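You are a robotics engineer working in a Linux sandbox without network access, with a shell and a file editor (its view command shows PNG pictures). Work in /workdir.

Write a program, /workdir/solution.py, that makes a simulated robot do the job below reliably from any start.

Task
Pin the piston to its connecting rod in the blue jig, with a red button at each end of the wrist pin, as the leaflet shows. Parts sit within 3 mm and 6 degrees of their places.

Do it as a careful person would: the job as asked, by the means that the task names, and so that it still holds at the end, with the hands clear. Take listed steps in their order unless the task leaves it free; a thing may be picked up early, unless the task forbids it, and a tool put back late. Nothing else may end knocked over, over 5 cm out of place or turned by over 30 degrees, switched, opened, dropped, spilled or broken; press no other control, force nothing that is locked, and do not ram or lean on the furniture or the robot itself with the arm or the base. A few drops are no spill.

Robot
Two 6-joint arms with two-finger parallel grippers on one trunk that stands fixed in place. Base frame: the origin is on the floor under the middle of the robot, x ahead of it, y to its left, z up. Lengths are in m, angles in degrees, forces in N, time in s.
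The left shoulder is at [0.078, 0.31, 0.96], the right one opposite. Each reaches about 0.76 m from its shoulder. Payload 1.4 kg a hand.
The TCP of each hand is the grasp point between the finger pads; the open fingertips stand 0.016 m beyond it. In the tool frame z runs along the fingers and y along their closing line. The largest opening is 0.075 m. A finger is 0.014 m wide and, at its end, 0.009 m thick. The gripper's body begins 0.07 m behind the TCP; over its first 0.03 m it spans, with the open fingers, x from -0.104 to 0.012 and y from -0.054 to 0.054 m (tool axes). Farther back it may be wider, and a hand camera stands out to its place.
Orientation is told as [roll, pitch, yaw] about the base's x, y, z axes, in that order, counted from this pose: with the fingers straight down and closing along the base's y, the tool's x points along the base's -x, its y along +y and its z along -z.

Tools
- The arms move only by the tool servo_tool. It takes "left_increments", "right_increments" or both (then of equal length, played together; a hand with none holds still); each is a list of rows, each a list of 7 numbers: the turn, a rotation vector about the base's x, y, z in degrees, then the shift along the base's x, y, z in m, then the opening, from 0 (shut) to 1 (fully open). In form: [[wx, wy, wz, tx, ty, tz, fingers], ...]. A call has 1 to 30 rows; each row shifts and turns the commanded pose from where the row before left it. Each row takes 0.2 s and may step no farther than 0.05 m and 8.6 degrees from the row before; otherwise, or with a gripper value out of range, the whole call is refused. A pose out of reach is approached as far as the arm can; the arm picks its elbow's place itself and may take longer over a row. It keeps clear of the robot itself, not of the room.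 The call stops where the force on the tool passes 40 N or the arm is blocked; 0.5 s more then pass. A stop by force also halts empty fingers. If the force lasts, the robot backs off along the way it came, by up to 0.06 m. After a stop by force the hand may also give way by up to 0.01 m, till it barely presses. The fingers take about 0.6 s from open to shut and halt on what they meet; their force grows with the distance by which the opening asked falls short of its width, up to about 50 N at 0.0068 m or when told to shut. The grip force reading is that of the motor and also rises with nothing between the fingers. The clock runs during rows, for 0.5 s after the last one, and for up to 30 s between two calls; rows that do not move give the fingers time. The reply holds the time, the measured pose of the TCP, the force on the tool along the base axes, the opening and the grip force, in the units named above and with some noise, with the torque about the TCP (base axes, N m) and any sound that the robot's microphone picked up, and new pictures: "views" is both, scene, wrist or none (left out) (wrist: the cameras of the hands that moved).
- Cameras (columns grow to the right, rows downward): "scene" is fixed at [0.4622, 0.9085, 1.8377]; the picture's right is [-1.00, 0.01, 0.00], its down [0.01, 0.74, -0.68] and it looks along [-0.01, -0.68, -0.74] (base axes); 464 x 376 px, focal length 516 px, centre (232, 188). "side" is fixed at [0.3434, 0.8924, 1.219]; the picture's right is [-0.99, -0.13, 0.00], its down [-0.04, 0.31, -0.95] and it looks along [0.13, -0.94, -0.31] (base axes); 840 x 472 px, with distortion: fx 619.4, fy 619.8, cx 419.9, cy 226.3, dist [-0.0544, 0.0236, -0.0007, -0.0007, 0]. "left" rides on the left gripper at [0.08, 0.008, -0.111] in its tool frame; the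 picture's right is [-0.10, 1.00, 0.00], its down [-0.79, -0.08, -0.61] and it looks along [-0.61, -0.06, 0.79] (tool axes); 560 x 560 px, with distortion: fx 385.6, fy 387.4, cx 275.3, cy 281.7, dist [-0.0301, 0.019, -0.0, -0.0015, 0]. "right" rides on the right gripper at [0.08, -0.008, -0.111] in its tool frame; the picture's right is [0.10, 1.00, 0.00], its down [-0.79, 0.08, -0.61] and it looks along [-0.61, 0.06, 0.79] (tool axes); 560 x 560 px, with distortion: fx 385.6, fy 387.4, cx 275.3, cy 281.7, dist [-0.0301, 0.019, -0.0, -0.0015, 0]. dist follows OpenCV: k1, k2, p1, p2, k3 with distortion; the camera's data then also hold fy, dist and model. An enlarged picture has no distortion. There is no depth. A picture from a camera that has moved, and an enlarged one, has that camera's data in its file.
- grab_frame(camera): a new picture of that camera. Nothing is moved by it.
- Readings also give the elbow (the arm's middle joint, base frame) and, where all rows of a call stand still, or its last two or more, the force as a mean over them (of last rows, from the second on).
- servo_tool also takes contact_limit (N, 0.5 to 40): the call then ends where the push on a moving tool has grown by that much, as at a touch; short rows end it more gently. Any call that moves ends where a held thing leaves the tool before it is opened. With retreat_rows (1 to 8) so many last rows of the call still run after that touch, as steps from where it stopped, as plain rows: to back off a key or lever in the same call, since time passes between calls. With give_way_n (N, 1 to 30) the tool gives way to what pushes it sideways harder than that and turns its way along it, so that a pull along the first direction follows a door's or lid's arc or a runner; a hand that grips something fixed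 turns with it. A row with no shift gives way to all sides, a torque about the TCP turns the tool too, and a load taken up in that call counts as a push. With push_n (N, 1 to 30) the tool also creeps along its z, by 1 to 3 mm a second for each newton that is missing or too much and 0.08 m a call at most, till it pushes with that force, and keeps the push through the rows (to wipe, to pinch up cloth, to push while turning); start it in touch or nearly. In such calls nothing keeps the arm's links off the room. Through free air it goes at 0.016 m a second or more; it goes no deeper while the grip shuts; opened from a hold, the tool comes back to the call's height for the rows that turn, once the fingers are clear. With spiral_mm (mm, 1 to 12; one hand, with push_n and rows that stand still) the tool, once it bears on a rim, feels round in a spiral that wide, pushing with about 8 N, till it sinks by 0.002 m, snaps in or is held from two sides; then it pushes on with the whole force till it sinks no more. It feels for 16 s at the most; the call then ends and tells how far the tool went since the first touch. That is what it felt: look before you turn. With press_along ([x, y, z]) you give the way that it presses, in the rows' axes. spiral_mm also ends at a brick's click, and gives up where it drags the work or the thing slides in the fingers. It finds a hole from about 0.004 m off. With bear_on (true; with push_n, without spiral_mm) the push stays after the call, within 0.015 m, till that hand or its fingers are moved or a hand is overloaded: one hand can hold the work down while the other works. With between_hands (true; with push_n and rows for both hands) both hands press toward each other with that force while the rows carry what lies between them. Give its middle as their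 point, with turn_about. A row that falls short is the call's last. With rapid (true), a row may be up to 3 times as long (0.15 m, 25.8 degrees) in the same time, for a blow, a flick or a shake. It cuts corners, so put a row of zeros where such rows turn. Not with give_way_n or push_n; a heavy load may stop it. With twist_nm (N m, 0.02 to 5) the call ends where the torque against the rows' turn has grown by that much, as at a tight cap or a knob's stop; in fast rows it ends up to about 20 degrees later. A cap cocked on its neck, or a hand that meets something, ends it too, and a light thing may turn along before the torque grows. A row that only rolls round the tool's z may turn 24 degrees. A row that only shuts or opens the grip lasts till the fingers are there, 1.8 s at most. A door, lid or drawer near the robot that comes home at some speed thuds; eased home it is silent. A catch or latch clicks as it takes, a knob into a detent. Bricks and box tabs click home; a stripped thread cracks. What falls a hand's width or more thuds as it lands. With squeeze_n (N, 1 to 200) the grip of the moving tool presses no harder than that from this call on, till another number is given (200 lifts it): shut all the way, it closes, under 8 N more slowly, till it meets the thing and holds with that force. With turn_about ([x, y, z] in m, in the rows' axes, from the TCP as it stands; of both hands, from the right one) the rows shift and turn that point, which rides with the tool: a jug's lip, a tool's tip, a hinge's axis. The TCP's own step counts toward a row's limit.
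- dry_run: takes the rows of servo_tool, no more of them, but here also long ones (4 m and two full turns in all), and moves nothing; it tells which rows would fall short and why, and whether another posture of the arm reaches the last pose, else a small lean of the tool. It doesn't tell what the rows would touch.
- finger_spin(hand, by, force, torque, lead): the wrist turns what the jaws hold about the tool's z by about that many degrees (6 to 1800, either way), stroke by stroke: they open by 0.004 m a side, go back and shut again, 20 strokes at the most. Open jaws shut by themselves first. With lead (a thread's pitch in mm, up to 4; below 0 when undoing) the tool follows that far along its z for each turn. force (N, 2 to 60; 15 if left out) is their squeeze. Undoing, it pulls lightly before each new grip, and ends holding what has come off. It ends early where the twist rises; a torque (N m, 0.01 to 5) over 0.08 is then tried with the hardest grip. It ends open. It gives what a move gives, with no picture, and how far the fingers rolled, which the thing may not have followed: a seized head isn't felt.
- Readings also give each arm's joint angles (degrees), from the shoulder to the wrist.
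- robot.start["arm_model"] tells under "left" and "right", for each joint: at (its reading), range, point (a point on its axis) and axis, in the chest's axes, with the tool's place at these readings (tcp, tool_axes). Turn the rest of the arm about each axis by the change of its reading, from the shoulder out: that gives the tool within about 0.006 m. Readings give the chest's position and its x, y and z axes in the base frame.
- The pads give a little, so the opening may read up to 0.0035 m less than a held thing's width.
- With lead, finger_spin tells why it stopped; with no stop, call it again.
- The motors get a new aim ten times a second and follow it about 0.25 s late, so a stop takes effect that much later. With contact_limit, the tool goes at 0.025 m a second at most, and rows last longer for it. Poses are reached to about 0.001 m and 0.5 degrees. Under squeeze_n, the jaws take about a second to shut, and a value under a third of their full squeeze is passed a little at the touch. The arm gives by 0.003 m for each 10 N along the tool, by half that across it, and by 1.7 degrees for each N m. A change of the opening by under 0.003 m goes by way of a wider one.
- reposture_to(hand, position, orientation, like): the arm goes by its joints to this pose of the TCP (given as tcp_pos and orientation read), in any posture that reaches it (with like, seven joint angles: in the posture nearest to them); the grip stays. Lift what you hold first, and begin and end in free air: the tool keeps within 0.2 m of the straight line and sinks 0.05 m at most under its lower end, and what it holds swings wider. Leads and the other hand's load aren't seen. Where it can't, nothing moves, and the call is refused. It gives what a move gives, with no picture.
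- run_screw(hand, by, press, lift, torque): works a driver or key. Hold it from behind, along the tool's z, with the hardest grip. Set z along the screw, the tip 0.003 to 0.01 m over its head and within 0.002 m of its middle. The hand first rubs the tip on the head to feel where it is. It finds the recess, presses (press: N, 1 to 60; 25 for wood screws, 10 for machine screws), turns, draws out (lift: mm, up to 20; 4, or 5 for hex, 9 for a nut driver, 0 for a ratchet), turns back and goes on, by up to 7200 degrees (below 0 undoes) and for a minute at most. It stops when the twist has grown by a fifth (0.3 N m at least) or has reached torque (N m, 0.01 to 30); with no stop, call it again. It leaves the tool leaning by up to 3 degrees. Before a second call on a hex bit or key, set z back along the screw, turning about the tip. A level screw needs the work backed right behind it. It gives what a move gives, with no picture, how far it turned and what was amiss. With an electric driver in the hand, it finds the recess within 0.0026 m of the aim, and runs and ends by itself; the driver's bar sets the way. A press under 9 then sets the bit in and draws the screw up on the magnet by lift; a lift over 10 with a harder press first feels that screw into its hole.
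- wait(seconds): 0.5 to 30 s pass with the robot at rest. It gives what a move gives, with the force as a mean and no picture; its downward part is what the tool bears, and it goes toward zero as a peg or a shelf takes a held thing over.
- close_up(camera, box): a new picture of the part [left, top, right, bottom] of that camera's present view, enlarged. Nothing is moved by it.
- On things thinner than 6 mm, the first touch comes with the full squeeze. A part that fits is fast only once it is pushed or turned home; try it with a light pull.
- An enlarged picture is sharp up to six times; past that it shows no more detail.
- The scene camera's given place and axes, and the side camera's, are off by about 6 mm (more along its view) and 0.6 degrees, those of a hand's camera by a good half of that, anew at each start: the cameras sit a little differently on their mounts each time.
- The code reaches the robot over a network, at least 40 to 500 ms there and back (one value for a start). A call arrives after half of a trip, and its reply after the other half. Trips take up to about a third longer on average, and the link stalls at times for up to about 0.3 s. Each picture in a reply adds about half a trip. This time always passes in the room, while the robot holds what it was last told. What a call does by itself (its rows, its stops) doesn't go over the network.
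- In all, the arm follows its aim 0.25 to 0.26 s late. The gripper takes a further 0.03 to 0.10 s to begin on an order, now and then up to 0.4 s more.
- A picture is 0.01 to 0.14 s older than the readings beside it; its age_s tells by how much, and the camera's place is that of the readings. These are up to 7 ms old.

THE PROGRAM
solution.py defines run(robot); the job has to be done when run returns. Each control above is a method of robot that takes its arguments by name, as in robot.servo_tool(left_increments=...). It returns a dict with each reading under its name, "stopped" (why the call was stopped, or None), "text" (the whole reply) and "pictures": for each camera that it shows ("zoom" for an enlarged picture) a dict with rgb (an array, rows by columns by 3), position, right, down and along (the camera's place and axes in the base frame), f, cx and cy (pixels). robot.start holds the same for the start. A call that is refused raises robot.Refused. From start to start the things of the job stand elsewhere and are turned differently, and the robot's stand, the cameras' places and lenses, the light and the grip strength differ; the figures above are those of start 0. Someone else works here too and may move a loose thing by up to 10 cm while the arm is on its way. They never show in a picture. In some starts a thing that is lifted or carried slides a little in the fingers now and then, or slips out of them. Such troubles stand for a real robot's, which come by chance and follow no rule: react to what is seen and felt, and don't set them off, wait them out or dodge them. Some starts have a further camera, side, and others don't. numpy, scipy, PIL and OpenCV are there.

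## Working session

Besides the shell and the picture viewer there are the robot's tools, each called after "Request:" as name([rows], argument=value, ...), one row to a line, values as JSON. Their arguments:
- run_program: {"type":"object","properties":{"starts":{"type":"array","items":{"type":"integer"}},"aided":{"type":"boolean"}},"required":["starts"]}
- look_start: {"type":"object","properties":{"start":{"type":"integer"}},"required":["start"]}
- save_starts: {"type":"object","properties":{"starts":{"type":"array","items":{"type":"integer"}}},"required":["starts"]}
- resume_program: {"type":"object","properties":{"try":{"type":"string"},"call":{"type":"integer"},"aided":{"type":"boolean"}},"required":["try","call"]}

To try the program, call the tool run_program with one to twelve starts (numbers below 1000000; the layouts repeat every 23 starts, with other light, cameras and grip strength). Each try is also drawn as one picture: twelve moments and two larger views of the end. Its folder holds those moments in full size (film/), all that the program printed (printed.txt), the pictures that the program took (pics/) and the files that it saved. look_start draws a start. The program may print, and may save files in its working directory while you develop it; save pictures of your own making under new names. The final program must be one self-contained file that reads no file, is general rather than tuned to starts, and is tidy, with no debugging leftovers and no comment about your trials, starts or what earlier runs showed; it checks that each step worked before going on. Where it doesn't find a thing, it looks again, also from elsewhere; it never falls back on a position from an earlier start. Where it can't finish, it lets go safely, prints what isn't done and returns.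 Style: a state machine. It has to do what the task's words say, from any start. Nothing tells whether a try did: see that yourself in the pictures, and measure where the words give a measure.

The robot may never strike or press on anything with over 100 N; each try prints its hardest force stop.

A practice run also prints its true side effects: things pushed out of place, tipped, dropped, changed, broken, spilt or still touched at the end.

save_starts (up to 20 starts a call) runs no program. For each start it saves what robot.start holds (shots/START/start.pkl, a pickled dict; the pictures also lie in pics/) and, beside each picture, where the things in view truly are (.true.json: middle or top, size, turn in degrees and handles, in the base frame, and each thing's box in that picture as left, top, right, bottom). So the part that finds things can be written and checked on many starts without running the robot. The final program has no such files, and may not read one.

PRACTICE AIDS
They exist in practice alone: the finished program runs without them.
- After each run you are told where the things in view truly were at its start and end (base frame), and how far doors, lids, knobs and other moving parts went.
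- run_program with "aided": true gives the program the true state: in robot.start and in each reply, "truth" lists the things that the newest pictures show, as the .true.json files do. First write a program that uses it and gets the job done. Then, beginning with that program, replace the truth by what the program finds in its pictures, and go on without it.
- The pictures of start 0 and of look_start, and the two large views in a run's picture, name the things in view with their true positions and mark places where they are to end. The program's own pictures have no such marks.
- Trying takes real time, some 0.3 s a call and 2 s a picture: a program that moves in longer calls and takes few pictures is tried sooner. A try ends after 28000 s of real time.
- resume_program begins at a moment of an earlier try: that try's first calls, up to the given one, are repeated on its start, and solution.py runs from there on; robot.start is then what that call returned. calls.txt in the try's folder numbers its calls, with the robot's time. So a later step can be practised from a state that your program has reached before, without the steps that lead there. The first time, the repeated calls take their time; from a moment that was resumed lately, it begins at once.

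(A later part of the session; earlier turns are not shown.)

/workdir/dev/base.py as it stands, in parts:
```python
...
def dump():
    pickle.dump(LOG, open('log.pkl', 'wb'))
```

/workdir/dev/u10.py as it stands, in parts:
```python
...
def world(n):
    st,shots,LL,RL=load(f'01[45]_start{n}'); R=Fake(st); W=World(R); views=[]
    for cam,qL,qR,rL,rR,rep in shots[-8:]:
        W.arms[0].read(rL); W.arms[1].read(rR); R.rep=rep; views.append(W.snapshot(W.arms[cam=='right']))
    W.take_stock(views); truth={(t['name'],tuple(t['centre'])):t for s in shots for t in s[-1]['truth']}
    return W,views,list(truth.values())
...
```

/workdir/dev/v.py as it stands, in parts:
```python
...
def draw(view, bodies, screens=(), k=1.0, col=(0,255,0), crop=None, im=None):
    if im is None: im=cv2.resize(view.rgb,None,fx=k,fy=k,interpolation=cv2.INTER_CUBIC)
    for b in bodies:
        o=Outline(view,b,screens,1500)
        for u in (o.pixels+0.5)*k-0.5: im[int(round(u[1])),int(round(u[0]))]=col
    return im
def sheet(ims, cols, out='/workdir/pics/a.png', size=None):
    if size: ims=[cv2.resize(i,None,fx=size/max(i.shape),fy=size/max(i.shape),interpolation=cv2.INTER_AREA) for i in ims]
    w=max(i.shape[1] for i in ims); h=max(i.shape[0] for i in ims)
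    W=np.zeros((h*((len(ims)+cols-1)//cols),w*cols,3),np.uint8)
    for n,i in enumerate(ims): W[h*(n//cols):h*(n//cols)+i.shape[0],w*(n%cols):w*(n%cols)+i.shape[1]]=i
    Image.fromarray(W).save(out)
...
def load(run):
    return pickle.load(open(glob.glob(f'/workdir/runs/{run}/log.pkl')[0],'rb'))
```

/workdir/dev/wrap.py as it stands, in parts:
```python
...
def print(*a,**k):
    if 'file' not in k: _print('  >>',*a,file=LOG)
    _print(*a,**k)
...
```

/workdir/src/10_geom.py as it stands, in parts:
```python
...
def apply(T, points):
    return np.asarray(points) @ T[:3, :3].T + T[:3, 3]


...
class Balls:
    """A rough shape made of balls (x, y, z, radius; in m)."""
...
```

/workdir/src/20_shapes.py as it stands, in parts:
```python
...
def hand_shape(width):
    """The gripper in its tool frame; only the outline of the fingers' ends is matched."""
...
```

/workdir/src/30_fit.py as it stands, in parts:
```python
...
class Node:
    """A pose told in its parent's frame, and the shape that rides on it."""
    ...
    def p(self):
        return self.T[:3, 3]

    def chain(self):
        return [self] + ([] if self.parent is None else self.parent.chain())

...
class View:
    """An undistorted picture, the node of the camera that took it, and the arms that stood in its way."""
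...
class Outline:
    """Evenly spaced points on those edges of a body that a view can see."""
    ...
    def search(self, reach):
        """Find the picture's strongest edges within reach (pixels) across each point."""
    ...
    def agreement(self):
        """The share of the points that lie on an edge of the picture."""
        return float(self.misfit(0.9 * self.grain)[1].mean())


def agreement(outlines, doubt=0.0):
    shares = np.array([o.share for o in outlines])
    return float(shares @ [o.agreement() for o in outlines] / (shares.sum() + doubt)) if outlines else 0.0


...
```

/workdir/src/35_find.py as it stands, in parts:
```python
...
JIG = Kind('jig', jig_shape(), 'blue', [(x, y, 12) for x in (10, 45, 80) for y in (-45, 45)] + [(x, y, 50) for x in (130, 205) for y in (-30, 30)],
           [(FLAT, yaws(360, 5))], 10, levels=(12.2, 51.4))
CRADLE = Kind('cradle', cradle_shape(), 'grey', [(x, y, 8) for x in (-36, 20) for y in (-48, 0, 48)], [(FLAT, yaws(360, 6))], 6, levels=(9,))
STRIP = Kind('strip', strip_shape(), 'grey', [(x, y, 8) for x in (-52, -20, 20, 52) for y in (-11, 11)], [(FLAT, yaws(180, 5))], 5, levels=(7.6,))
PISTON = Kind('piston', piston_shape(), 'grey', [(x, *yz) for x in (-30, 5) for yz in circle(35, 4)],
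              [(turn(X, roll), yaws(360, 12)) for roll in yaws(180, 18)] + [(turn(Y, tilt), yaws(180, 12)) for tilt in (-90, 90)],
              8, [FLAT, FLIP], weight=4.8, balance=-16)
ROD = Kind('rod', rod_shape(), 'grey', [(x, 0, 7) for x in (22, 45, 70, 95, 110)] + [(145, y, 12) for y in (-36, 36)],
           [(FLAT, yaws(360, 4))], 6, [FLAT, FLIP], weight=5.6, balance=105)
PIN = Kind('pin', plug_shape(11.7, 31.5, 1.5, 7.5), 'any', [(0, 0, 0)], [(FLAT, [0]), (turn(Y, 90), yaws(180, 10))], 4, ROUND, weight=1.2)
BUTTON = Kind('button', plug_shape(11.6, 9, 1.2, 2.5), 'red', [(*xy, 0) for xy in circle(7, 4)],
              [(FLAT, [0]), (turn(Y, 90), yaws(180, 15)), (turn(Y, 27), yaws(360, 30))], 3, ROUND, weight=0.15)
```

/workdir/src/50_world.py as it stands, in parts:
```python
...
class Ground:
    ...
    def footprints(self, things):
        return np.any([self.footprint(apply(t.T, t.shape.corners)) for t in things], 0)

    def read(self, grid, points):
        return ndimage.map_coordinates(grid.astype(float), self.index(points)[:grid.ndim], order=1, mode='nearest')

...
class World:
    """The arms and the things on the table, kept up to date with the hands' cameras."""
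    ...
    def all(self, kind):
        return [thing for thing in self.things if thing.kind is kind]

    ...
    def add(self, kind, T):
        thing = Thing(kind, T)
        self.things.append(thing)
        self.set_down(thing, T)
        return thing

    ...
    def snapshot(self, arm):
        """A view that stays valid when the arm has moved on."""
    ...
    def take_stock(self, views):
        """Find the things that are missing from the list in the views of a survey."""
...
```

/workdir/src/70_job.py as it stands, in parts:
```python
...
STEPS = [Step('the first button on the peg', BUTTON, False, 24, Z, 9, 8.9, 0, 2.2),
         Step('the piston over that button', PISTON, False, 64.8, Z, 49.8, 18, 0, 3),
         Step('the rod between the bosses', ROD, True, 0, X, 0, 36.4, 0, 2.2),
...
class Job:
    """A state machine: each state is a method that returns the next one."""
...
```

```bash
cd /workdir && cat src/70_job.py
```

```text
# ---------------------------------------------------------------- the job

class Step:
    """One picture of the leaflet. Lengths are in mm, from the part's final place back along its way in."""

    def __init__(self, text, kind, in_piston, height, way, nose, mouth, release, leeway):
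        self.text, self.kind, self.in_piston, self.way = text, kind, in_piston, way
        self.height, self.nose, self.mouth, self.release, self.leeway = np.array([height, nose, mouth, release, leeway]) * MM


STEPS = [Step('the first button on the peg', BUTTON, False, 24, Z, 9, 8.9, 0, 2.2),
         Step('the piston over that button', PISTON, False, 64.8, Z, 49.8, 18, 0, 3),
         Step('the rod between the bosses', ROD, True, 0, X, 0, 36.4, 0, 2.2),
         Step('the pin through piston and rod', PIN, True, -0.3, Z, 31.5, 81.6, 42, 21),
         Step('the second button on the pin', BUTTON, True, 40.2, Z, 9, 18.6, 13.5, 2)]
PATIENCE = 10  # setbacks that are borne in one step


class Job:
    """A state machine: each state is a method that returns the next one."""

    def __init__(self, robot):
        self.world = World(robot)
        self.planner = Planner(self.world)
        self.fitted, self.part, self.arm = [], None, self.world.arms[0]
        self.leg, self.origin, self.shunned, self.lookouts = None, None, [], []
        self.surveys = self.setbacks = self.pushes = self.parkings = self.fumbles = 0

    def run(self, state):
        while state:
            state = self.attempt(state)

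    def attempt(self, state):
        try:
            return state()
        except (Setback, self.world.robot.Refused, np.linalg.LinAlgError) as trouble:
            print(f'Setback: {trouble}.')
            self.setbacks += 1
            if state == self.finish or self.setbacks > PATIENCE + 2:
                return self.report
            return self.give_up if self.setbacks >= PATIENCE else self.recover

    @property
    def step(self):
        return STEPS[len(self.fitted)]

    def place(self, step, depth=0.0):
        """Where the step's part belongs, drawn back by depth."""
        T = jig = self.world.jig.T
        if step.in_piston:
            T = nearest(PISTON, jig, self.fitted[1].T)
        return pose(apply(T, step.height * Z), (jig if step.kind is ROD else T)[:3, :3]) @ pose(depth * step.way)

    def offset(self, step, part):
        """How far the part still has to go, how far its nose is off its way, and its tilt."""
        goal = self.place(step)
        T = inv(goal) @ nearest(step.kind, goal, part.T)
        nose = apply(T, -step.nose * step.way) + step.nose * step.way
        depth = nose @ step.way
        return depth, nose - depth * step.way, np.degrees(np.linalg.norm(rotvec(T[:3, :3])))

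    def inserted(self):
        depth, aside, _ = self.offset(self.step, self.part)
        return depth < self.step.mouth + 0.003 and np.linalg.norm(aside) < 0.01

    def route(self, part):
        step = self.step
        entry = self.place(step, step.mouth + 0.012)[:3, 3] - self.place(step, step.release)[:3, 3]
        return self.planner.route(part, self.place(step, step.release), entry, self.shunned)

    # ------------------------------------------------------------ moves and looks

    def take_stance(self, arm, spot):
        q = arm.solve(stance(arm, *spot))[0]
        if abs(arm.q - q).max() > 0.05:
            arm.follow(self.planner.way(arm, q)[0] if self.world.ground else [q], opening=FULL_OPENING)

    def go(self, arm, q, opening=None):
        """Take the arm to a joint position through free air, with the other arm out of the way."""
        other = self.world.other(arm)
        stations, lack = self.planner.way(arm, q)
        if lack > 0.004 and other.held is None:
            self.take_stance(other, REST)
            stations, lack = self.planner.way(arm, q)
        if lack > 0.025:
            raise Setback(f'the {arm.side} arm has no free way')
        arm.follow(stations, 30 if arm.held is None else 22, opening)

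    def go_to(self, arm, T, opening=None):
        q, margin = arm.solve(T)
        if margin < 0:
            raise Setback(f'the {arm.side} arm cannot reach its aim')
        self.go(arm, q, opening)

    def see(self, *views):
        self.world.doubt(self.part)
        if self.part in self.world.look(*views):
            raise Setback(f'the {self.part.kind.name} is not where it was expected')

    def post_lookout(self, busy):
        """Have the other hand's camera watch the place where the part goes in, each time from a new side."""
        step, other = self.step, self.world.other(self.arm)
        mouth = self.place(step, 0.024 if step.kind is ROD else step.mouth - step.nose)
        points = apply(mouth, np.vstack([ring(circle(0.014, 6), z) for z in (0.002, 0.012)]))
        lookout = self.planner.lookout(other, points, busy, self.lookouts[-2:])
        if lookout is not None:
            self.go(other, lookout, FULL_OPENING)
            self.lookouts.append(other.camera.p)
        self.see(*map(self.world.picture, self.world.arms))

    def close_ups(self):
        """Both hands' pictures of the place where the part goes in."""
        step = self.step
        focus, radius = (0.07, 0.13) if step.kind is ROD else (step.mouth - step.nose, 0.085)
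        return [self.world.picture(arm, self.place(step, focus)[:3, 3], radius) for arm in self.world.arms]

    def watch(self):
        self.see(*self.close_ups())
        return self.offset(self.step, self.part)

    def aim(self, depth):
        """The hand's pose that has the part on its way at this depth."""
        return nearest(self.part.kind, self.part.T, self.place(self.step, depth)) @ inv(self.part.value)

    def advance(self, depth, force=0.0):
        """Bring the part to a depth, and press it on with a force if it is held up there."""
        step, part = self.step, self.part
        way = self.place(step)[:3, :3] @ step.way
        self.arm.nudge(self.aim(depth), -force * way, apply(inv(self.arm.hand.T), part.p - step.nose * way))
        return self.watch()

    def line_up(self, depth, tolerance):
        """Hold the part freely on its way at a depth."""
        for _ in range(5):
            self.arm.nudge(self.aim(depth))
            reached, aside, tilt = self.watch()
            if np.linalg.norm(aside + (reached - depth) * (self.step.way == X)) < tolerance and tilt < 1.5:
                break

    def back_off(self, arm, distance=HOVER):
        joints, margins = arm.solve(np.array([backed(arm.hand.T, d * distance) for d in (0.4, 1)]))
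        arm.follow(joints[margins > 0] if (margins > 0).any() else [arm.q], 12)

    def rest_part(self):
        """Leave the part's weight to what lies under it."""
        self.arm.bearing = False
        self.arm.set_fingers(0)

    def let_go(self):
        arm, part = self.arm, self.part
        self.rest_part()
        T = part.T
        arm.set_fingers(min(round(arm.width) + 12, FULL_OPENING))
        arm.held = None
        self.world.set_down(part, T, spread(2, 3))
        self.back_off(arm)

    # ------------------------------------------------------------ states

    def survey(self):
        """Look over the table with both hands' cameras."""
        world, views = self.world, []
        for arm in sorted(world.arms, key=lambda arm: arm is not self.arm):
            self.take_stance(arm, REST)
        for arm in world.arms:
            for spot in SURVEYS[self.surveys % len(SURVEYS)]:
                self.take_stance(arm, spot)
                views.append(world.snapshot(arm))
            self.take_stance(arm, REST)
        self.surveys += 1
        world.take_stock(views)
        return self.choose

    def choose(self):
        if len(self.fitted) == len(STEPS):
            return self.finish
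        parts = [part for part in self.world.all(self.step.kind) if not part.fitted]
        self.part = max(parts, key=lambda part: abs(part.T[2, 2]), default=None)
        if self.part is None:
            raise Setback(f'no {self.step.kind.name} was found')
        return self.fetch

    def fetch(self):
        world, part = self.world, self.part
        arm, grip, planned, _ = self.route(part)[0]
        self.arm = arm
        self.go_to(arm, backed(planned @ grip.T, HOVER), grip.opening)
        for distance in (0.018, 0, 0, 0, 0):
            self.see(world.picture(arm))
            seen = nearest(part.kind, planned, part.T)
            change, miss = gap(planned, seen), gap(arm.hand.T, seen @ grip.T)
            if np.linalg.norm(change[:3]) > 0.02 or np.linalg.norm(change[3:]) > 0.25:
                raise Setback(f'the {part.kind.name} has moved')
            if (abs(miss[:3] @ arm.hand.T[:3, :3]) < np.array([1.5, 2.5, 1.5]) * MM).all():
                break
            arm.nudge(backed(seen @ grip.T, distance))
        arm.set_fingers(0)
        if abs(arm.width + 1.5 - grip.width) > 5:
            self.shunned.append((arm, planned @ grip.T))
            arm.set_fingers(grip.opening)
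            raise Setback(f'the fingers missed the {part.kind.name}')
        self.origin, self.fumbles, self.pushes = arm.hand.T, 0, 0
        world.take(arm, part, seen, grip.T)
        if part.kind is ROD and self.inserted():
            self.post_lookout([arm.q])
            self.watch()
            return self.centre
        arm.follow([arm.solve(moved(arm.hand.T, d * Z))[0] for d in (0.02, HOVER)], 10)
        return self.carry

    def carry(self):
        self.see(self.world.picture(self.arm))
        legs = self.route(self.part)
        self.leg = legs[0]
        return self.park if len(legs) > 1 else self.present

    def park(self):
        """Put the part down on the table so as to take it anew."""
        arm, part, T = self.arm, self.part, self.leg[3]
        self.go_to(arm, moved(T, HOVER * Z) @ inv(part.value))
        for height in (0.015, 0.002):
            self.see(self.world.picture(arm))
            arm.nudge(moved(nearest(part.kind, part.T, T), height * Z) @ inv(part.value))
        arm.bearing = False
        arm.press(-2 * Z)
        self.let_go()
        self.parkings += 1
        if self.parkings > 4:
            raise Setback(f'the {part.kind.name} has to be put down again and again')
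        self.see(self.world.picture(arm))
        return self.fetch

    def present(self):
        """Bring the part before its place, under the eye of the other arm."""
        arm, part, step = self.arm, self.part, self.step
        twin = inv(self.place(step, step.release)) @ self.leg[3]
        hands = [self.place(step, depth) @ twin @ inv(part.value) for depth in (step.mouth + 0.016, step.release)]
        hands.insert(0, moved(hands[0], 0.025 * Z))
        busy = list(arm.solve(np.array(hands))[0])
        self.go(arm, busy[0])
        self.post_lookout(busy)
        self.watch()
        self.line_up(step.mouth + 0.012, 3 * MM)
        return self.slide if step.kind is ROD else self.enter

    def enter(self):
        """Set the part's nose into its hole."""
        step = self.step
        for force in (1.5, 2, 3, 5):
            self.line_up(step.mouth + 0.005, 1.1 * MM)
            for _ in range(2):
                depth, aside, _ = self.advance(step.mouth - 0.001, force)
                if depth < step.mouth - 0.0028 and np.linalg.norm(aside) < 2.2 * MM:
                    return self.lower
        raise Setback(f'the {step.kind.name} did not find its way in')

    def lower(self):
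        step, force = self.step, 0.0
        depth = self.offset(step, self.part)[0]
        while depth > step.release + (0.003 if step.release else 0.0015):
            last, aim = depth, max(depth - 0.016, step.release)
            depth = self.advance(aim, force + (aim == step.release))[0]
            force += 2 * (last - depth < 0.003)
            if force > 8:
                if step.release and depth < step.mouth - 0.02:
                    break
                raise Setback(f'the {step.kind.name} is stuck')
        self.let_go()
        return self.check

    def slide(self):
        """Bring the rod's eye between the bosses."""
        self.line_up(self.step.mouth + 0.005, 1.1 * MM)
        for depth in (0.026, 0.012):
            self.line_up(depth, 3 * MM)
        return self.centre

    def centre(self):
        """Lay the rod down with its eye in line with the piston's bore."""
        for _ in range(4):
            self.arm.bearing = True
            self.line_up(0, 1.1 * MM)
            self.rest_part()
            depth, aside, _ = self.watch()
            if np.hypot(depth, aside[1]) < 1.2 * MM:
                break
        self.let_go()
        return self.check

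    def check(self):
        step, part, views = self.step, self.part, self.close_ups()
        if step.release:
            part.value = self.place(step)
            self.world.correct(views)
            self.world.likeliest(part, [self.place(step, d) for d in np.arange(0, step.mouth, 0.0015)], views)
        self.world.doubt(part)
        lost = part in self.world.look(*views) and not step.release
        depth, aside, tilt = self.offset(step, part)
        sits = not lost and np.linalg.norm(aside + depth * step.way) < step.leeway and tilt < 5
        if step.release and self.pushes < (3 if not sits else step is STEPS[-1]):
            return self.push
        if not sits:
            raise Setback(f'the {part.kind.name} does not sit right')
        part.fitted = True
        self.fitted.append(part)
        self.setbacks, self.parkings, self.shunned, self.lookouts = 0, 0, [], []
        return self.choose

    def push(self):
        """Press the part home with the shut fingertips."""
        arm, step = self.arm, self.step
        self.pushes += 1
        arm.set_fingers(0)
        R = arm.hand.T[:3, :3]
        tip = min(np.array([(6.5, 0, 16), (-9, 0, 16)]) * MM, key=lambda corner: R[2] @ corner)

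        def above(height):
            top = self.offset(step, self.part)[0] + step.nose
            return pose(self.place(step, top + height)[:3, 3] - R @ tip, R)

        for height in (0.015, 0.004):
            arm.nudge(above(height))
            self.world.correct(self.close_ups())
        arm.nudge(above(0), -3 * Z, tip)
        arm.press(-(3 + 3 * self.pushes) * Z, tip)
        arm.press((0, 0, 0))
        self.back_off(arm)
        arm.set_fingers(FULL_OPENING / 2)
        return self.check

    def recover(self):
        """Get the hand into free air and see where the work can go on."""
        arm, part = self.arm, self.part
        if arm.held:
            arm.set_fingers(0)
            if arm.width < 4:
                arm.held, arm.bearing = None, False
                self.world.forget(part)
        if arm.held:
            arm.bearing, self.fumbles = True, self.fumbles + 1
            if self.inserted():
                arm.nudge(self.aim(self.step.mouth + 0.012), 0 * Z)
            self.back_off(arm, 0.02)
            return self.carry if self.fumbles < 3 else self.put_back
        if self.world.ground and self.planner.clearance(arm.balls(arm.q)) < 0.025:
            self.back_off(arm, 0.035)
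        if part in self.world.things and part.missing:
            self.world.forget(part)
        return self.choose if part in self.world.things else self.survey

    def put_back(self):
        """Return the part to where it was taken from, by touch."""
        arm = self.arm
        self.go_to(arm, moved(self.origin, HOVER * Z))
        arm.bearing = False
        arm.nudge(moved(self.origin, 0.01 * Z), -3 * Z)
        self.let_go()
        self.shunned.append((arm, self.origin))
        self.world.forget(self.part)
        return self.survey if self.setbacks < PATIENCE else self.finish

    def give_up(self):
        return self.put_back if self.arm.held and self.arm.width > 4 else self.finish

    def finish(self):
        """Take both hands clear of the work."""
        for arm in sorted(self.world.arms, key=lambda arm: arm is not self.arm):
            self.take_stance(arm, REST)
        return self.report

    def report(self):
        left = [step.text for step in STEPS[len(self.fitted):]]
        print('Not done: ' + '; '.join(left) + '.' if left else 'The piston is pinned to its rod, with a button at each end.')


def run(robot):
    job = Job(robot)
    job.run(job.survey)
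```

```bash
cd /workdir; cat dev/v.py; cat dev/u10.py; cat dev/lg.sh; cat dev/sheet.py; ls runs | tail -30
```

```text
import pickle, glob, json, sys, time, os
from PIL import Image
for _f in sorted(glob.glob('/workdir/src/[0-9]*.py')):
    exec(compile(open(_f).read(), _f, 'exec'))
np.set_printoptions(precision=3, suppress=True, linewidth=170)
U6=np.array([1e3,1e3,1e3,57.3,57.3,57.3])
def campose(pic):
    return pose(pic['position'],square_up(np.c_[pic['right'],pic['down'],pic['along']]))
def draw(view, bodies, screens=(), k=1.0, col=(0,255,0), crop=None, im=None):
    if im is None: im=cv2.resize(view.rgb,None,fx=k,fy=k,interpolation=cv2.INTER_CUBIC)
    for b in bodies:
        o=Outline(view,b,screens,1500)
        for u in (o.pixels+0.5)*k-0.5: im[int(round(u[1])),int(round(u[0]))]=col
    return im
def sheet(ims, cols, out='/workdir/pics/a.png', size=None):
    if size: ims=[cv2.resize(i,None,fx=size/max(i.shape),fy=size/max(i.shape),interpolation=cv2.INTER_AREA) for i in ims]
    w=max(i.shape[1] for i in ims); h=max(i.shape[0] for i in ims)
    W=np.zeros((h*((len(ims)+cols-1)//cols),w*cols,3),np.uint8)
    for n,i in enumerate(ims): W[h*(n//cols):h*(n//cols)+i.shape[0],w*(n%cols):w*(n%cols)+i.shape[1]]=i
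    Image.fromarray(W).save(out)
def grid(view, k=1.6, step=50):
    im=cv2.resize(view.rgb,None,fx=k,fy=k,interpolation=cv2.INTER_CUBIC)
    for u in range(0,view.size[0],step):
        for v in range(0,view.size[1],step): cv2.drawMarker(im,(int(u*k),int(v*k)),(255,255,0),0,5)
        cv2.putText(im,str(u),(int(u*k),12),0,0.4,(255,255,0))
    for v in range(0,view.size[1],step): cv2.putText(im,str(v),(0,int(v*k)),0,0.4,(255,255,0))
    return im
def ortho(view, T, x0,x1,y0,y1,z,res=0.25):
    xs,ys=np.meshgrid(np.arange(x0,x1,res),np.arange(y1,y0,-res))
    im=view.sample(view.rgb,view.project(apply(T,np.stack([xs,ys,0*xs+z],-1)*MM))).copy()
    for x in range(int(np.ceil(x0/10))*10,int(x1),10):
        for y in range(int(np.ceil(y0/10))*10,int(y1),10): cv2.drawMarker(im,(int((x-x0)/res),int((y1-y)/res)),(255,255,0),0,3)
        if x%20==0: cv2.putText(im,str(x),(int((x-x0)/res),10),0,0.35,(255,255,0))
    for y in range(int(np.ceil(y0/20))*20,int(y1),20): cv2.putText(im,str(y),(0,int((y1-y)/res)),0,0.35,(255,255,0))
    return im
def load(run):
    return pickle.load(open(glob.glob(f'/workdir/runs/{run}/log.pkl')[0],'rb'))
exec(open('/workdir/dev/v.py').read())
class Fake:
    def __init__(s,st): s.start=st
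    def grab_frame(s,camera): return s.rep
def world(n):
    st,shots,LL,RL=load(f'01[45]_start{n}'); R=Fake(st); W=World(R); views=[]
    for cam,qL,qR,rL,rR,rep in shots[-8:]:
        W.arms[0].read(rL); W.arms[1].read(rR); R.rep=rep; views.append(W.snapshot(W.arms[cam=='right']))
    W.take_stock(views); truth={(t['name'],tuple(t['centre'])):t for s in shots for t in s[-1]['truth']}
    return W,views,list(truth.values())
if __name__=='__main__':
  for n in (list(range(92,104))[int(sys.argv[1])::2] if len(sys.argv[1])==1 else map(int,sys.argv[1:])):
    t=time.time(); W,views,truth=world(n); line=f'{n} {time.time()-t:.0f}s'; es=[]
    for b in W.things:
        os_=[o for o in (Outline(v,b,W.things) for v in views) if len(o)>8]
        for o in os_: o.search(3)
        c=apply(b.T,[{PISTON:-0.0085,ROD:0.0835}.get(b.kind,0),0,0]); ts=[np.array(x['centre']) for x in truth if x['name'].endswith(b.kind.name)]
        line+=f' | {b.kind.name[:3]} {agreement(os_):.2f}'+(' %.0f,%.0f,%.0f'%tuple(min((c-x for x in ts),key=np.linalg.norm)*1e3) if ts else '')
    print(line,flush=True)
    G=W.ground; m=np.dstack([np.clip((G.room<0).sum(2)*20,0,255),G.bare*110,G.footprints(W.things)*255]).astype(np.uint8)[::-1,::-1]
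    sheet([draw(v,W.things,W.things)[::-1,::-1][170:] for v in views]+[cv2.resize(m,None,fx=4.8,fy=4.8,interpolation=0)],3,f'/workdir/pics/det_{n}.png')
    pickle.dump(([(b.kind.name,b.T) for b in W.things],G.__dict__),open(f'/workdir/dev/world_{n}.pkl','wb'))
#!/bin/bash
# lg.sh RUN from to : compact log between call numbers
awk -v a=${2:-0} -v b=${3:-9999} '{ if (match($0,/#[0-9]+/)) n=substr($0,RSTART+1,RLENGTH-1)+0; if (n>=a && n<=b) print }' /workdir/runs/$1*/log.txt | sed -E 's/ bias \[[^]]*\]//; s/\[ +/[/g; s/ +/ /g; s/\. / /g; s/\.\]/]/g; s/-0 /0 /g' | cut -c1-${W:-170}
import sys, glob
from PIL import Image, ImageDraw
# sheet.py out cols size rot files...
out, cols, size, rot = sys.argv[1], int(sys.argv[2]), int(sys.argv[3]), int(sys.argv[4]); fs=sys.argv[5:]
rows=(len(fs)+cols-1)//cols
W=Image.new('RGB',(size*cols,size*rows))
for i,f in enumerate(fs):
    im=Image.open(f).convert('RGB').rotate(rot); k=size/max(im.size); im=im.resize((int(im.size[0]*k),int(im.size[1]*k)),Image.LANCZOS)
    ImageDraw.Draw(im).text((3,3),f.split('/')[-1],fill=(255,255,0))
    W.paste(im,(size*(i%cols),size*(i//cols)))
W.save(out)
016_start99
017_start99
018_start99
019_start99
020_start99
021_start99
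022_start99
023_start99
024_start100
024_start95
024_start96
024_start99
025_start99
026_start99
027_start99
028_start99
029_start99
030_start99
031_start99
032_start104
032_start105
032_start106
032_start107
032_start108
032_start109
033_start110
033_start111
033_start112
033_start113
033_start114
```

```bash
cd /workdir && ls runs/032_start104 runs/033_start110; cat dev/opt.json; cat $(python3 -c "import json;print(json.load(open('dev/opt.json'))['script'])"); cat dev/w1.py; cat dev/ed.py
```

```text
runs/032_start104:
calls.txt
film
film.png
log.txt
moves.txt
pics
printed.txt
solution.py
start.pkl
sv_032.pkl
sv_060.pkl
truth.json

runs/033_start110:
calls.txt
film
film.png
log.txt
moves.txt
pics
printed.txt
solution.py
start.pkl
sv_032.pkl
sv_060.pkl
truth.json
{"script":"/workdir/dev/sc1.py"}
def fake(W,views): keep_look(W,views,'sv')
World.take_stock=fake
JOB.survey(); JOB.survey()
exec(open('/workdir/dev/v.py').read())
class Fake:
    def __init__(s,st): s.start=st
ST=load('014_start100')[0]
KINDS={k.name:k for k in (JIG,CRADLE,STRIP,PISTON,ROD,PIN,BUTTON)}
def saved(n):
    W=World(Fake(ST)); th,g=pickle.load(open(f'/workdir/dev/world_{n}.pkl','rb'))
    for name,T in th: W.add(KINDS[name],T)
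    W.ground=Ground.__new__(Ground); W.ground.__dict__=g; g.setdefault('wall',REGION[0, 1] + CELL * ((g['bare'].sum(0) > 5).argmax() - 0.5))
    return W
def tell(T):
    z=T[:3,2]; return '(%.2f %.2f lean %.0f to %.0f, cam %s)'%(T[0,3],T[1,3],angle(z,-Z),heading(z),'low' if T[2,0]<0 else 'high')
if __name__=='__main__':
  for n in map(int,sys.argv[1:]):
    W=saved(n); P=Planner(W); J=W.jig.T; print(n,'peg',J[:2,3])
    B=W.all(BUTTON)
    for things,z,entry,dz in ((B[:1],24,20*Z,0),(W.all(PISTON),64.8,25*Z,0),(W.all(ROD),63.7,50*X,0),(W.all(PIN),64.5,45*Z,40),(B[1:],105,10*Z,13)):
        if not things: continue
        th=things[0]; t=time.time()
        try:
            legs=P.route(th,J@pose((z+dz)*MM*Z),J[:3,:3]@entry*MM)
            print('  ',th.kind.name,'%.1fs'%(time.time()-t),' | '.join(f'{a.side[0]} w{g.width:.0f} {tell(A@g.T)}->{tell(Bp@g.T)}' for a,g,A,Bp in legs))
        except Setback as e: print('  ',th.kind.name,'%.1fs'%(time.time()-t),e,th.p)
        th.value=J@pose(z*MM*Z)
def sub(p,*pairs):
    p='/workdir/'+p; s=open(p).read()
    for a,b in zip(pairs[::2],pairs[1::2]):
        assert a in s,(p,a)
        s=s.replace(a,b)
    open(p,'w').write(s)
```

```bash
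cd /workdir && cat > dev/off.py <<'E'
exec(open('/workdir/dev/v.py').read())
cv2.setNumThreads(1)
KINDS={k.name:k for k in (JIG,CRADLE,STRIP,PISTON,ROD,PIN,BUTTON)}
class Fake:
    n=0; truth=[]
    def __init__(s,st=None): s.start=st
    def grab_frame(s,camera): return s.rep
class Un(pickle.Unpickler):
    def persistent_load(s,p):
        return {'robot':lambda:s.robot,'kind':lambda n:KINDS[n],'shape':lambda n:KINDS[n].shape,'class':lambda n:globals()[n],'fwd':lambda:None,'step':lambda i:STEPS[i]}[p[0]](*p[1:])
def thaw(path):
    path=glob.glob(path)[0]
    u=Un(open(path,'rb')); u.robot=Fake(pickle.load(open(os.path.dirname(path)+'/start.pkl','rb'))); o,state,n=u.load()
    job,views=o if isinstance(o,tuple) else (o,[])
    for a in job.world.arms:
        a.joints.forward=functools.lru_cache(maxsize=32)(a.chain.forward)
    for nd in job.world.belief.nodes+[x for v in views for x in [v.camera,*v.screens]]:
        for c in nd.chain():
            if isinstance(c,Joints): c.forward=c.owner.forward
    for v in views: v.rgb=cv2.imdecode(v.rgb,1)
    fresh=Job(u.robot)
    for k,v in fresh.__dict__.items(): job.__dict__.setdefault(k,v)
    for k,v in fresh.world.__dict__.items(): job.world.__dict__.setdefault(k,v)
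    return job,views
def survey_data(n,which=0):
    """world, views, truth for start n"""
    if n<104:
        st,shots,LL,RL=load(f'01[45]_start{n}'); R=Fake(st); W=World(R); views=[]
        for cam,qL,qR,rL,rR,rep in shots[-8:]:
            W.arms[0].read(rL); W.arms[1].read(rR); R.rep=rep; views.append(W.snapshot(W.arms[cam=='right']))
        tr=[t for s in shots for t in s[-1]['truth']]
    else:
        d=sorted(glob.glob(f'/workdir/runs/*_start{n}/sv_*.pkl'))[0].rsplit('/',1)[0]
        job,views=thaw(sorted(glob.glob(d+'/sv_*.pkl'))[which]); W=job.world
        tr=[t for _,ts in json.load(open(d+'/truth.json')) for t in ts]
    return W,views,list({(t['name'],tuple(np.round(t['centre'],2))):t for t in tr}.values())
def terr(b,truth):
    c=apply(b.T,[{PISTON:-0.0085,ROD:0.0835}.get(b.kind,0),0,0]); ts=[np.array(x['centre']) for x in truth if x['name'].endswith(b.kind.name)]
    return min((c-x for x in ts),key=np.linalg.norm)*1e3 if ts else None
E
cat > dev/u11.py <<'E'
exec(open('/workdir/dev/off.py').read())
for a in sys.argv[1:]:
    n,which=int(a.rstrip('b')),int(a.endswith('b'))
    W,views,truth=survey_data(n,which); t=time.process_time()
    try: W.take_stock(views)
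    except Setback as e: print(a,e); continue
    line=f'{a} L{n%23} {time.process_time()-t:.0f}s'
    for b in W.things:
        os_=[o for o in (Outline(v,b,W.things) for v in views) if len(o)>8]
        for o in os_: o.search(3)
        e=terr(b,truth); e=0 if e is None else np.linalg.norm(e)
        line+=f' | {b.kind.name[:3]} {agreement(os_):.2f}'+(f' WRONG {e:.0f}' if e>22 else '')
    for k,c in ((PISTON,1),(ROD,1),(PIN,1),(BUTTON,2),(CRADLE,1),(STRIP,1)):
        if len(W.all(k))<c: line+=' | NO '+k.name
    print(line,flush=True)
    G=W.ground; m=np.dstack([np.clip((G.room<0).sum(2)*20,0,255),G.bare*70+G.open*70,G.footprints(W.things)*255]).astype(np.uint8)[::-1,::-1]
    sheet([draw(v,W.things,W.things)[::-1,::-1][120:] for v in views]+[cv2.resize(m,None,fx=4.8,fy=4.8,interpolation=0)],3,f'/workdir/pics/det_{a}.png')
    if not which: pickle.dump(([(b.kind.name,b.T) for b in W.things],G.__dict__),open(f'/workdir/dev/world_{n}.pkl','wb'))
E
export OMP_NUM_THREADS=1
(timeout 550 python3 dev/u11.py 104 105 106 107 108 109 > /tmp/a.txt 2>&1 &  timeout 550 python3 dev/u11.py 110 111 112 113 114 > /tmp/b.txt 2>&1; wait); cat /tmp/a.txt /tmp/b.txt
```

```text
104 L12 53s | jig 0.77 | pis 0.70 | cra 0.71 | str 0.76 | rod 0.73 | but 0.79 | but 0.75 | pin 0.67
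105 L13 40s | jig 0.79 | pis 0.70 | cra 0.73 | str 0.77 | rod 0.77 | but 0.78 | but 0.80 | pin 0.73
106 L14 41s | jig 0.78 | pis 0.72 | cra 0.70 | str 0.76 | rod 0.70 | but 0.77 | but 0.77 | pin 0.70
107 L15 45s | jig 0.78 | pis 0.73 | cra 0.73 | str 0.77 | rod 0.72 | but 0.79 | but 0.75 | pin 0.47 WRONG 222
108 L16 42s | jig 0.80 | pis 0.64 | str 0.77 | rod 0.74 WRONG 22 | but 0.80 | but 0.75 | pin 0.73 | NO cradle
109 L17 38s | jig 0.78 | pis 0.71 | cra 0.73 | str 0.76 | rod 0.74 | but 0.79 | but 0.76 | pin 0.67
110 L18 48s | jig 0.79 | pis 0.74 | cra 0.74 | str 0.77 | rod 0.76 | but 0.79 | but 0.78 | NO pin
111 L19 46s | jig 0.78 | pis 0.69 | cra 0.73 | str 0.77 | rod 0.74 | but 0.79 | but 0.80 | pin 0.71
112 L20 35s | jig 0.77 | pis 0.70 | cra 0.70 | str 0.76 | rod 0.72 | but 0.80 | but 0.77 | pin 0.73
113 L21 37s | jig 0.77 | pis 0.71 | cra 0.69 | str 0.75 | rod 0.76 | but 0.78 | but 0.75 | pin 0.69
114 L22 47s | jig 0.76 | pis 0.69 | cra 0.73 | str 0.76 | rod 0.73 | but 0.78 | but 0.80 | NO pin
```

```bash
cd /workdir && export OMP_NUM_THREADS=1
(timeout 550 python3 dev/u11.py 92 93 94 95 96 97 > /tmp/a.txt 2>&1 &  timeout 550 python3 dev/u11.py 98 99 100 101 102 103 > /tmp/b.txt 2>&1; wait); cat /tmp/a.txt /tmp/b.txt; python3 - <<'E'
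import json,glob
for n in range(23):
    seen={}
    for f in glob.glob(f'/workdir/shots/{n}/**/*.true.json',recursive=True):
        d=json.load(open(f)); d=d if isinstance(d,list) else d.get('things',d)
        for t in d: seen[(t['name'],round(t['centre'][0],2),round(t['centre'][1],2))]=t
    print(n,' '.join(f"{k[0].split()[-1][:6]}({k[1]},{k[2]})" for k in seen if any(w in k[0] for w in ('pin','piston','rod','button','jig'))))
E
```

```text
92 L0 45s | jig 0.76 | pis 0.71 | cra 0.69 | str 0.64 | rod 0.77 | but 0.76 | but 0.78 | pin 0.63 WRONG 431
93 L1 38s | jig 0.79 | pis 0.73 | cra 0.73 | str 0.76 | rod 0.77 | but 0.79 | but 0.78 | pin 0.71
94 L2 48s | jig 0.79 | pis 0.72 | cra 0.70 | str 0.75 | rod 0.72 | but 0.78 | but 0.78 | pin 0.68
95 L3 40s | jig 0.78 | pis 0.75 | cra 0.72 | str 0.77 | rod 0.77 | but 0.79 | but 0.79 | pin 0.72
96 L4 45s | jig 0.79 | pis 0.70 | cra 0.71 | str 0.77 | rod 0.75 | but 0.78 | but 0.79 | pin 0.69
97 L5 39s | jig 0.79 | pis 0.65 | cra 0.72 | str 0.76 | rod 0.76 | but 0.77 | but 0.80 | pin 0.70 WRONG 265
98 L6 49s | jig 0.78 | pis 0.73 | cra 0.71 | str 0.76 | rod 0.72 | but 0.79 | but 0.73 | NO pin
99 L7 41s | jig 0.78 | pis 0.71 | cra 0.74 | str 0.78 | rod 0.75 | but 0.81 | but 0.62 | pin 0.72
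100 L8 41s | jig 0.78 | pis 0.73 | cra 0.74 | str 0.75 | rod 0.73 | but 0.79 | but 0.77 | pin 0.73
101 L9 49s | jig 0.78 | pis 0.71 | cra 0.70 | str 0.75 | rod 0.73 | but 0.79 | but 0.78 | pin 0.72
102 L10 47s | jig 0.78 | pis 0.69 | cra 0.71 | str 0.76 | rod 0.74 | but 0.78 | but 0.80 | pin 0.62 WRONG 555
103 L11 36s | jig 0.78 | cra 0.71 | str 0.77 | rod 0.77 | but 0.78 | but 0.76 | pin 0.59 WRONG 455 | NO piston
0 button(0.38,0.04) piston(0.5,0.1) rod(0.5,-0.31) pin(0.47,0.01) button(0.39,-0.01)
1 button(0.62,0.23) piston(0.45,0.34) rod(0.55,-0.24) pin(0.52,0.07) button(0.42,0.01)
2 button(0.41,0.08) piston(0.44,0.29) rod(0.54,-0.3) pin(0.56,0.12) button(0.45,-0.08)
3 button(0.33,0.16) piston(0.58,0.24) rod(0.37,-0.16) pin(0.47,0.07) button(0.34,-0.0)
4 button(0.57,0.2) piston(0.47,0.28) rod(0.44,-0.12) pin(0.4,0.11) button(0.5,0.1)
5 button(0.31,0.04) piston(0.43,0.38) rod(0.45,-0.22) pin(0.34,0.07) button(0.36,-0.09)
6 button(0.32,0.05) piston(0.5,0.21) rod(0.4,-0.2) pin(0.47,0.1) button(0.37,0.03)
7 button(0.46,0.21) piston(0.52,0.35) rod(0.37,-0.09) pin(0.33,0.1) button(0.46,0.04)
8 button(0.48,0.2) piston(0.35,0.35) rod(0.36,-0.12) pin(0.42,0.09) button(0.4,0.0) leafle(0.72,0.09)
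9 button(0.37,0.05) piston(0.4,0.24) rod(0.48,-0.24) pin(0.38,-0.03) button(0.51,-0.09)
10 button(0.32,0.07) piston(0.38,0.31) rod(0.48,-0.33) pin(0.32,-0.09) button(0.37,-0.12) leafle(0.76,-0.14)
11 button(0.33,0.11) piston(0.31,0.37) rod(0.3,-0.22) pin(0.27,0.07) button(0.4,-0.11) leafle(0.74,0.0)
12 button(0.36,0.2) piston(0.59,0.22) rod(0.37,-0.12) pin(0.36,0.04) button(0.45,-0.0)
13 button(0.29,0.03) piston(0.48,0.19) rod(0.44,-0.26) pin(0.44,0.0) button(0.43,-0.08) leafle(0.74,-0.12)
14 button(0.36,0.16) piston(0.44,0.35) rod(0.49,-0.1) pin(0.38,0.07) button(0.46,0.09)
15 button(0.35,0.09) piston(0.41,0.24) rod(0.38,-0.2) pin(0.33,0.04) button(0.46,-0.06)
16 button(0.46,0.15) piston(0.47,0.21) rod(0.52,-0.31) pin(0.48,0.06) button(0.46,-0.15)
17 button(0.34,0.15) piston(0.39,0.34) rod(0.37,-0.09) pin(0.32,0.1) button(0.47,0.05)
18 button(0.34,0.17) piston(0.44,0.22) rod(0.41,-0.08) pin(0.32,0.11) button(0.42,0.08)
19 button(0.3,-0.03) piston(0.38,0.22) rod(0.39,-0.34) pin(0.44,0.03) button(0.38,-0.15) leafle(0.71,-0.0)
20 button(0.43,0.26) piston(0.39,0.39) rod(0.51,-0.18) pin(0.39,0.17) button(0.38,0.1)
21 button(0.4,0.18) piston(0.4,0.33) rod(0.61,-0.23) pin(0.52,0.09) button(0.48,-0.08)
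22 button(0.29,0.13) piston(0.41,0.38) rod(0.39,-0.12) pin(0.38,0.04) button(0.42,0.13)
```

View /workdir/pics/det_107.png

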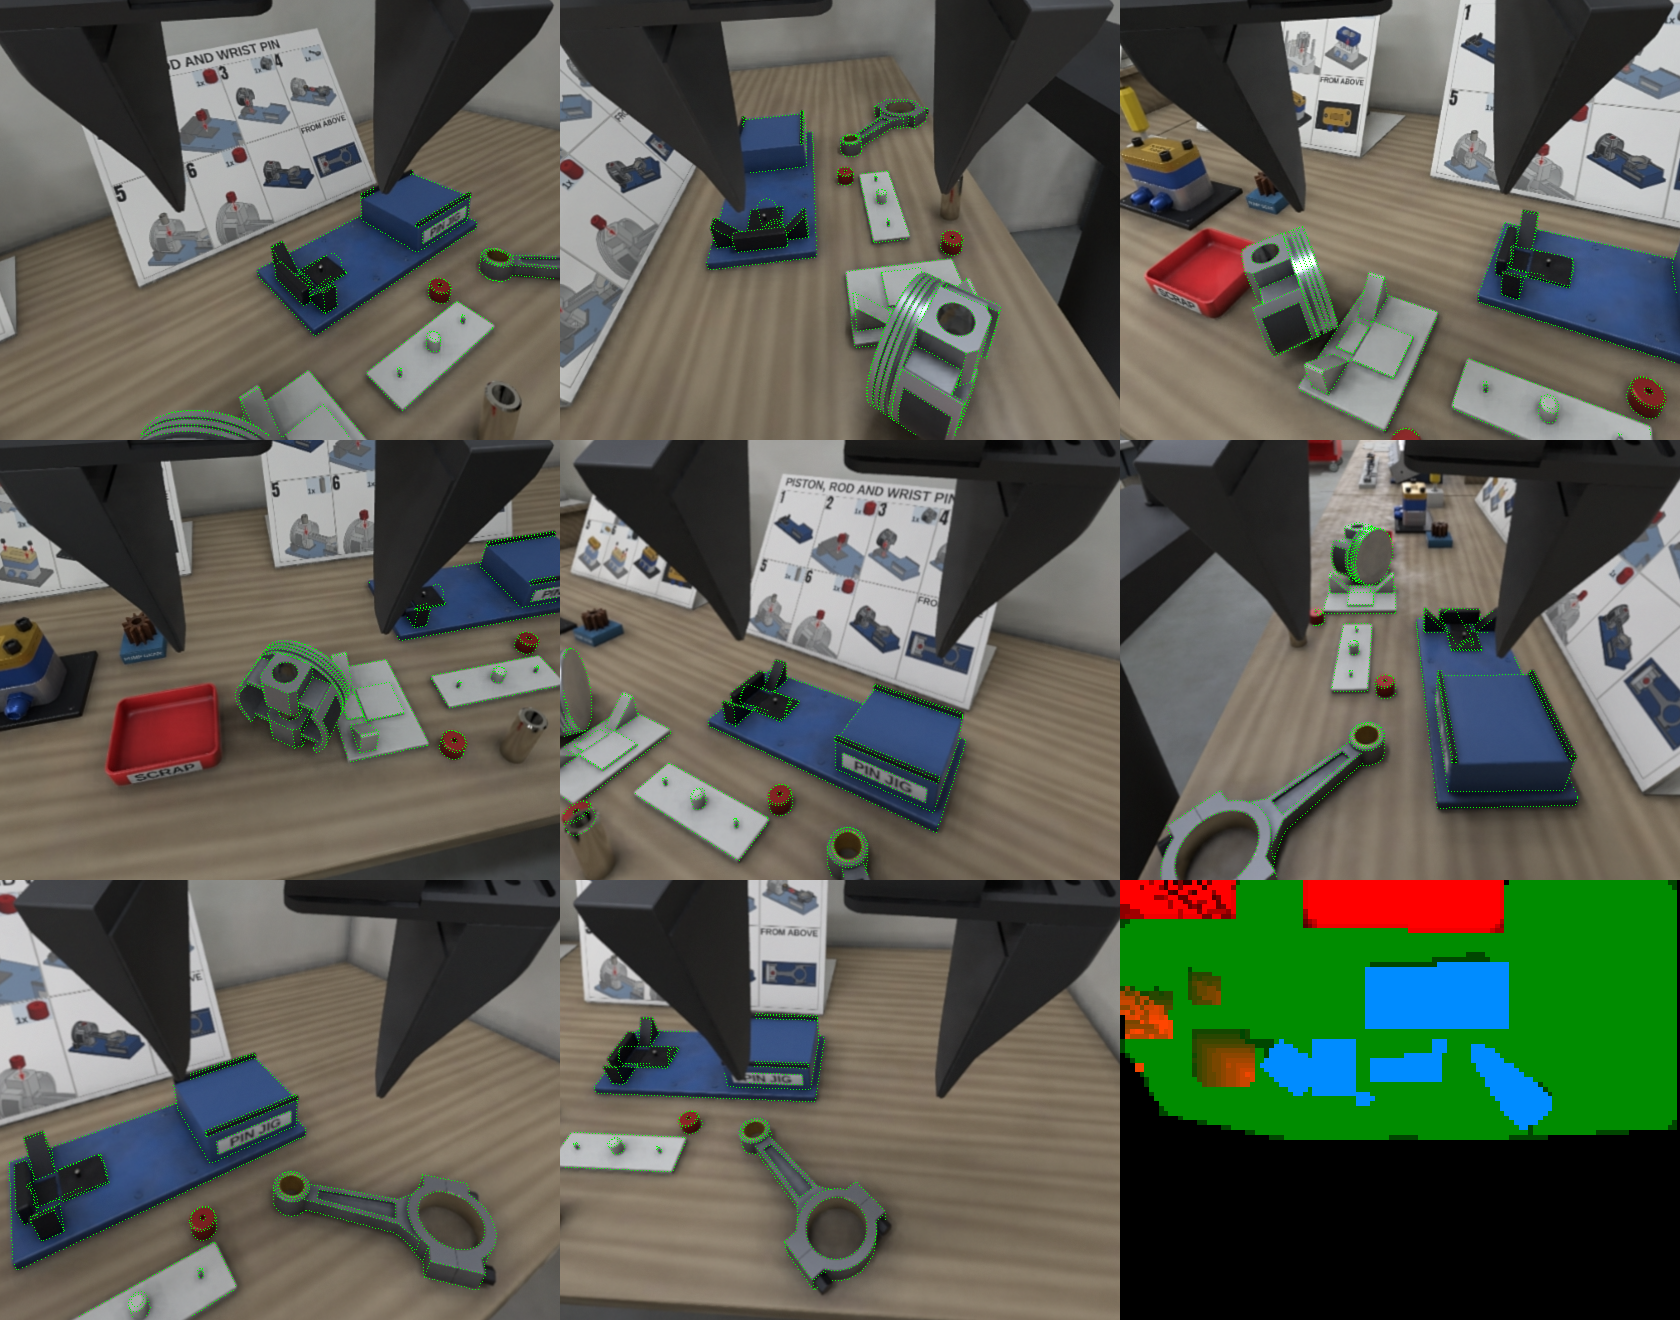

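```bash
cd /workdir && mkdir -p dev/sv && cat >> dev/off.py <<'E'
def save_stage(W,views,truth,name):
    pickle.dump(([(b.kind.name,b.T) for b in W.things],[(cv2.imencode('.png',v.rgb)[1],v.f,v.centre,v.tint,v.camera.T,[(s.T,s.shape.centres,s.shape.radii) if isinstance(s.shape,Balls) else (s.T,) for s in v.screens]) for v in views],truth),open(f'/workdir/dev/sv/{name}.pkl','wb'))
ST=None
def load_stage(name):
    global ST
    ST=ST or pickle.load(open('/workdir/runs/032_start104/start.pkl','rb'))
    th,vs,truth=pickle.load(open(f'/workdir/dev/sv/{name}.pkl','rb')); W=World(Fake(ST))
    for k,T in th: W.add(KINDS[k],T)
    views=[View({'rgb':cv2.imdecode(im,1),'f':f,'cx':c[0]+.5,'cy':c[1]+.5},Node(T),[Node(s[0],Balls(np.c_[s[1],s[2]]) if len(s)>1 else hand_shape(75.0)) for s in sc],tint) for im,f,c,tint,T,sc in vs]
    return W,views,truth
E
sed -i "s/^    line=f'{a} L/    save_stage(W,views,truth,a)\n&/" dev/u11.py
export OMP_NUM_THREADS=1
(timeout 2000 python3 dev/u11.py $(seq 92 108) > /tmp/a.txt 2>&1 &  timeout 2000 python3 dev/u11.py $(seq 109 114) $(for i in $(seq 104 114); do echo ${i}b; done) > /tmp/b.txt 2>&1; wait); grep b /tmp/b.txt | grep "^[0-9]*b"
```

```text
Still running in the background as job /tmp/bash_jobs.1000/76c72bff17bd (pid 6133).
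```

```bash
cd /workdir && cat /tmp/a.txt | wc -l; grep "^[0-9]*b" /tmp/b.txt; uptime
```

```text
13
104b L12 63s | jig 0.78 | pis 0.59 | cra 0.70 | str 0.76 | rod 0.70 | but 0.79 | but 0.75 | pin 0.67
105b L13 65s | jig 0.78 | pis 0.70 | cra 0.74 | str 0.77 | rod 0.76 | but 0.79 | but 0.79 | pin 0.72
106b L14 52s | jig 0.78 | pis 0.73 | cra 0.72 | str 0.76 | rod 0.72 | but 0.75 | but 0.78 | pin 0.69
107b L15 53s | jig 0.77 | pis 0.73 | cra 0.73 | str 0.77 | rod 0.73 | but 0.79 | but 0.78 | pin 0.71
108b L16 46s | jig 0.78 | pis 0.78 | str 0.79 | rod 0.75 WRONG 25 | but 0.79 WRONG 23 | but 0.77 | pin 0.72 | NO cradle
109b L17 49s | jig 0.78 | cra 0.69 | str 0.76 | rod 0.73 | but 0.79 | but 0.79 | pin 0.73 | NO piston
110b L18 55s | jig 0.79 | pis 0.75 | cra 0.74 | str 0.77 | rod 0.77 | but 0.77 | but 0.80 | pin 0.72
111b L19 62s | jig 0.78 | pis 0.70 | cra 0.74 | str 0.77 | rod 0.76 | but 0.79 | but 0.80 | pin 0.71
 11:36:42 up  5:18,  0 users,  load average: 2.42, 2.14, 1.71
```

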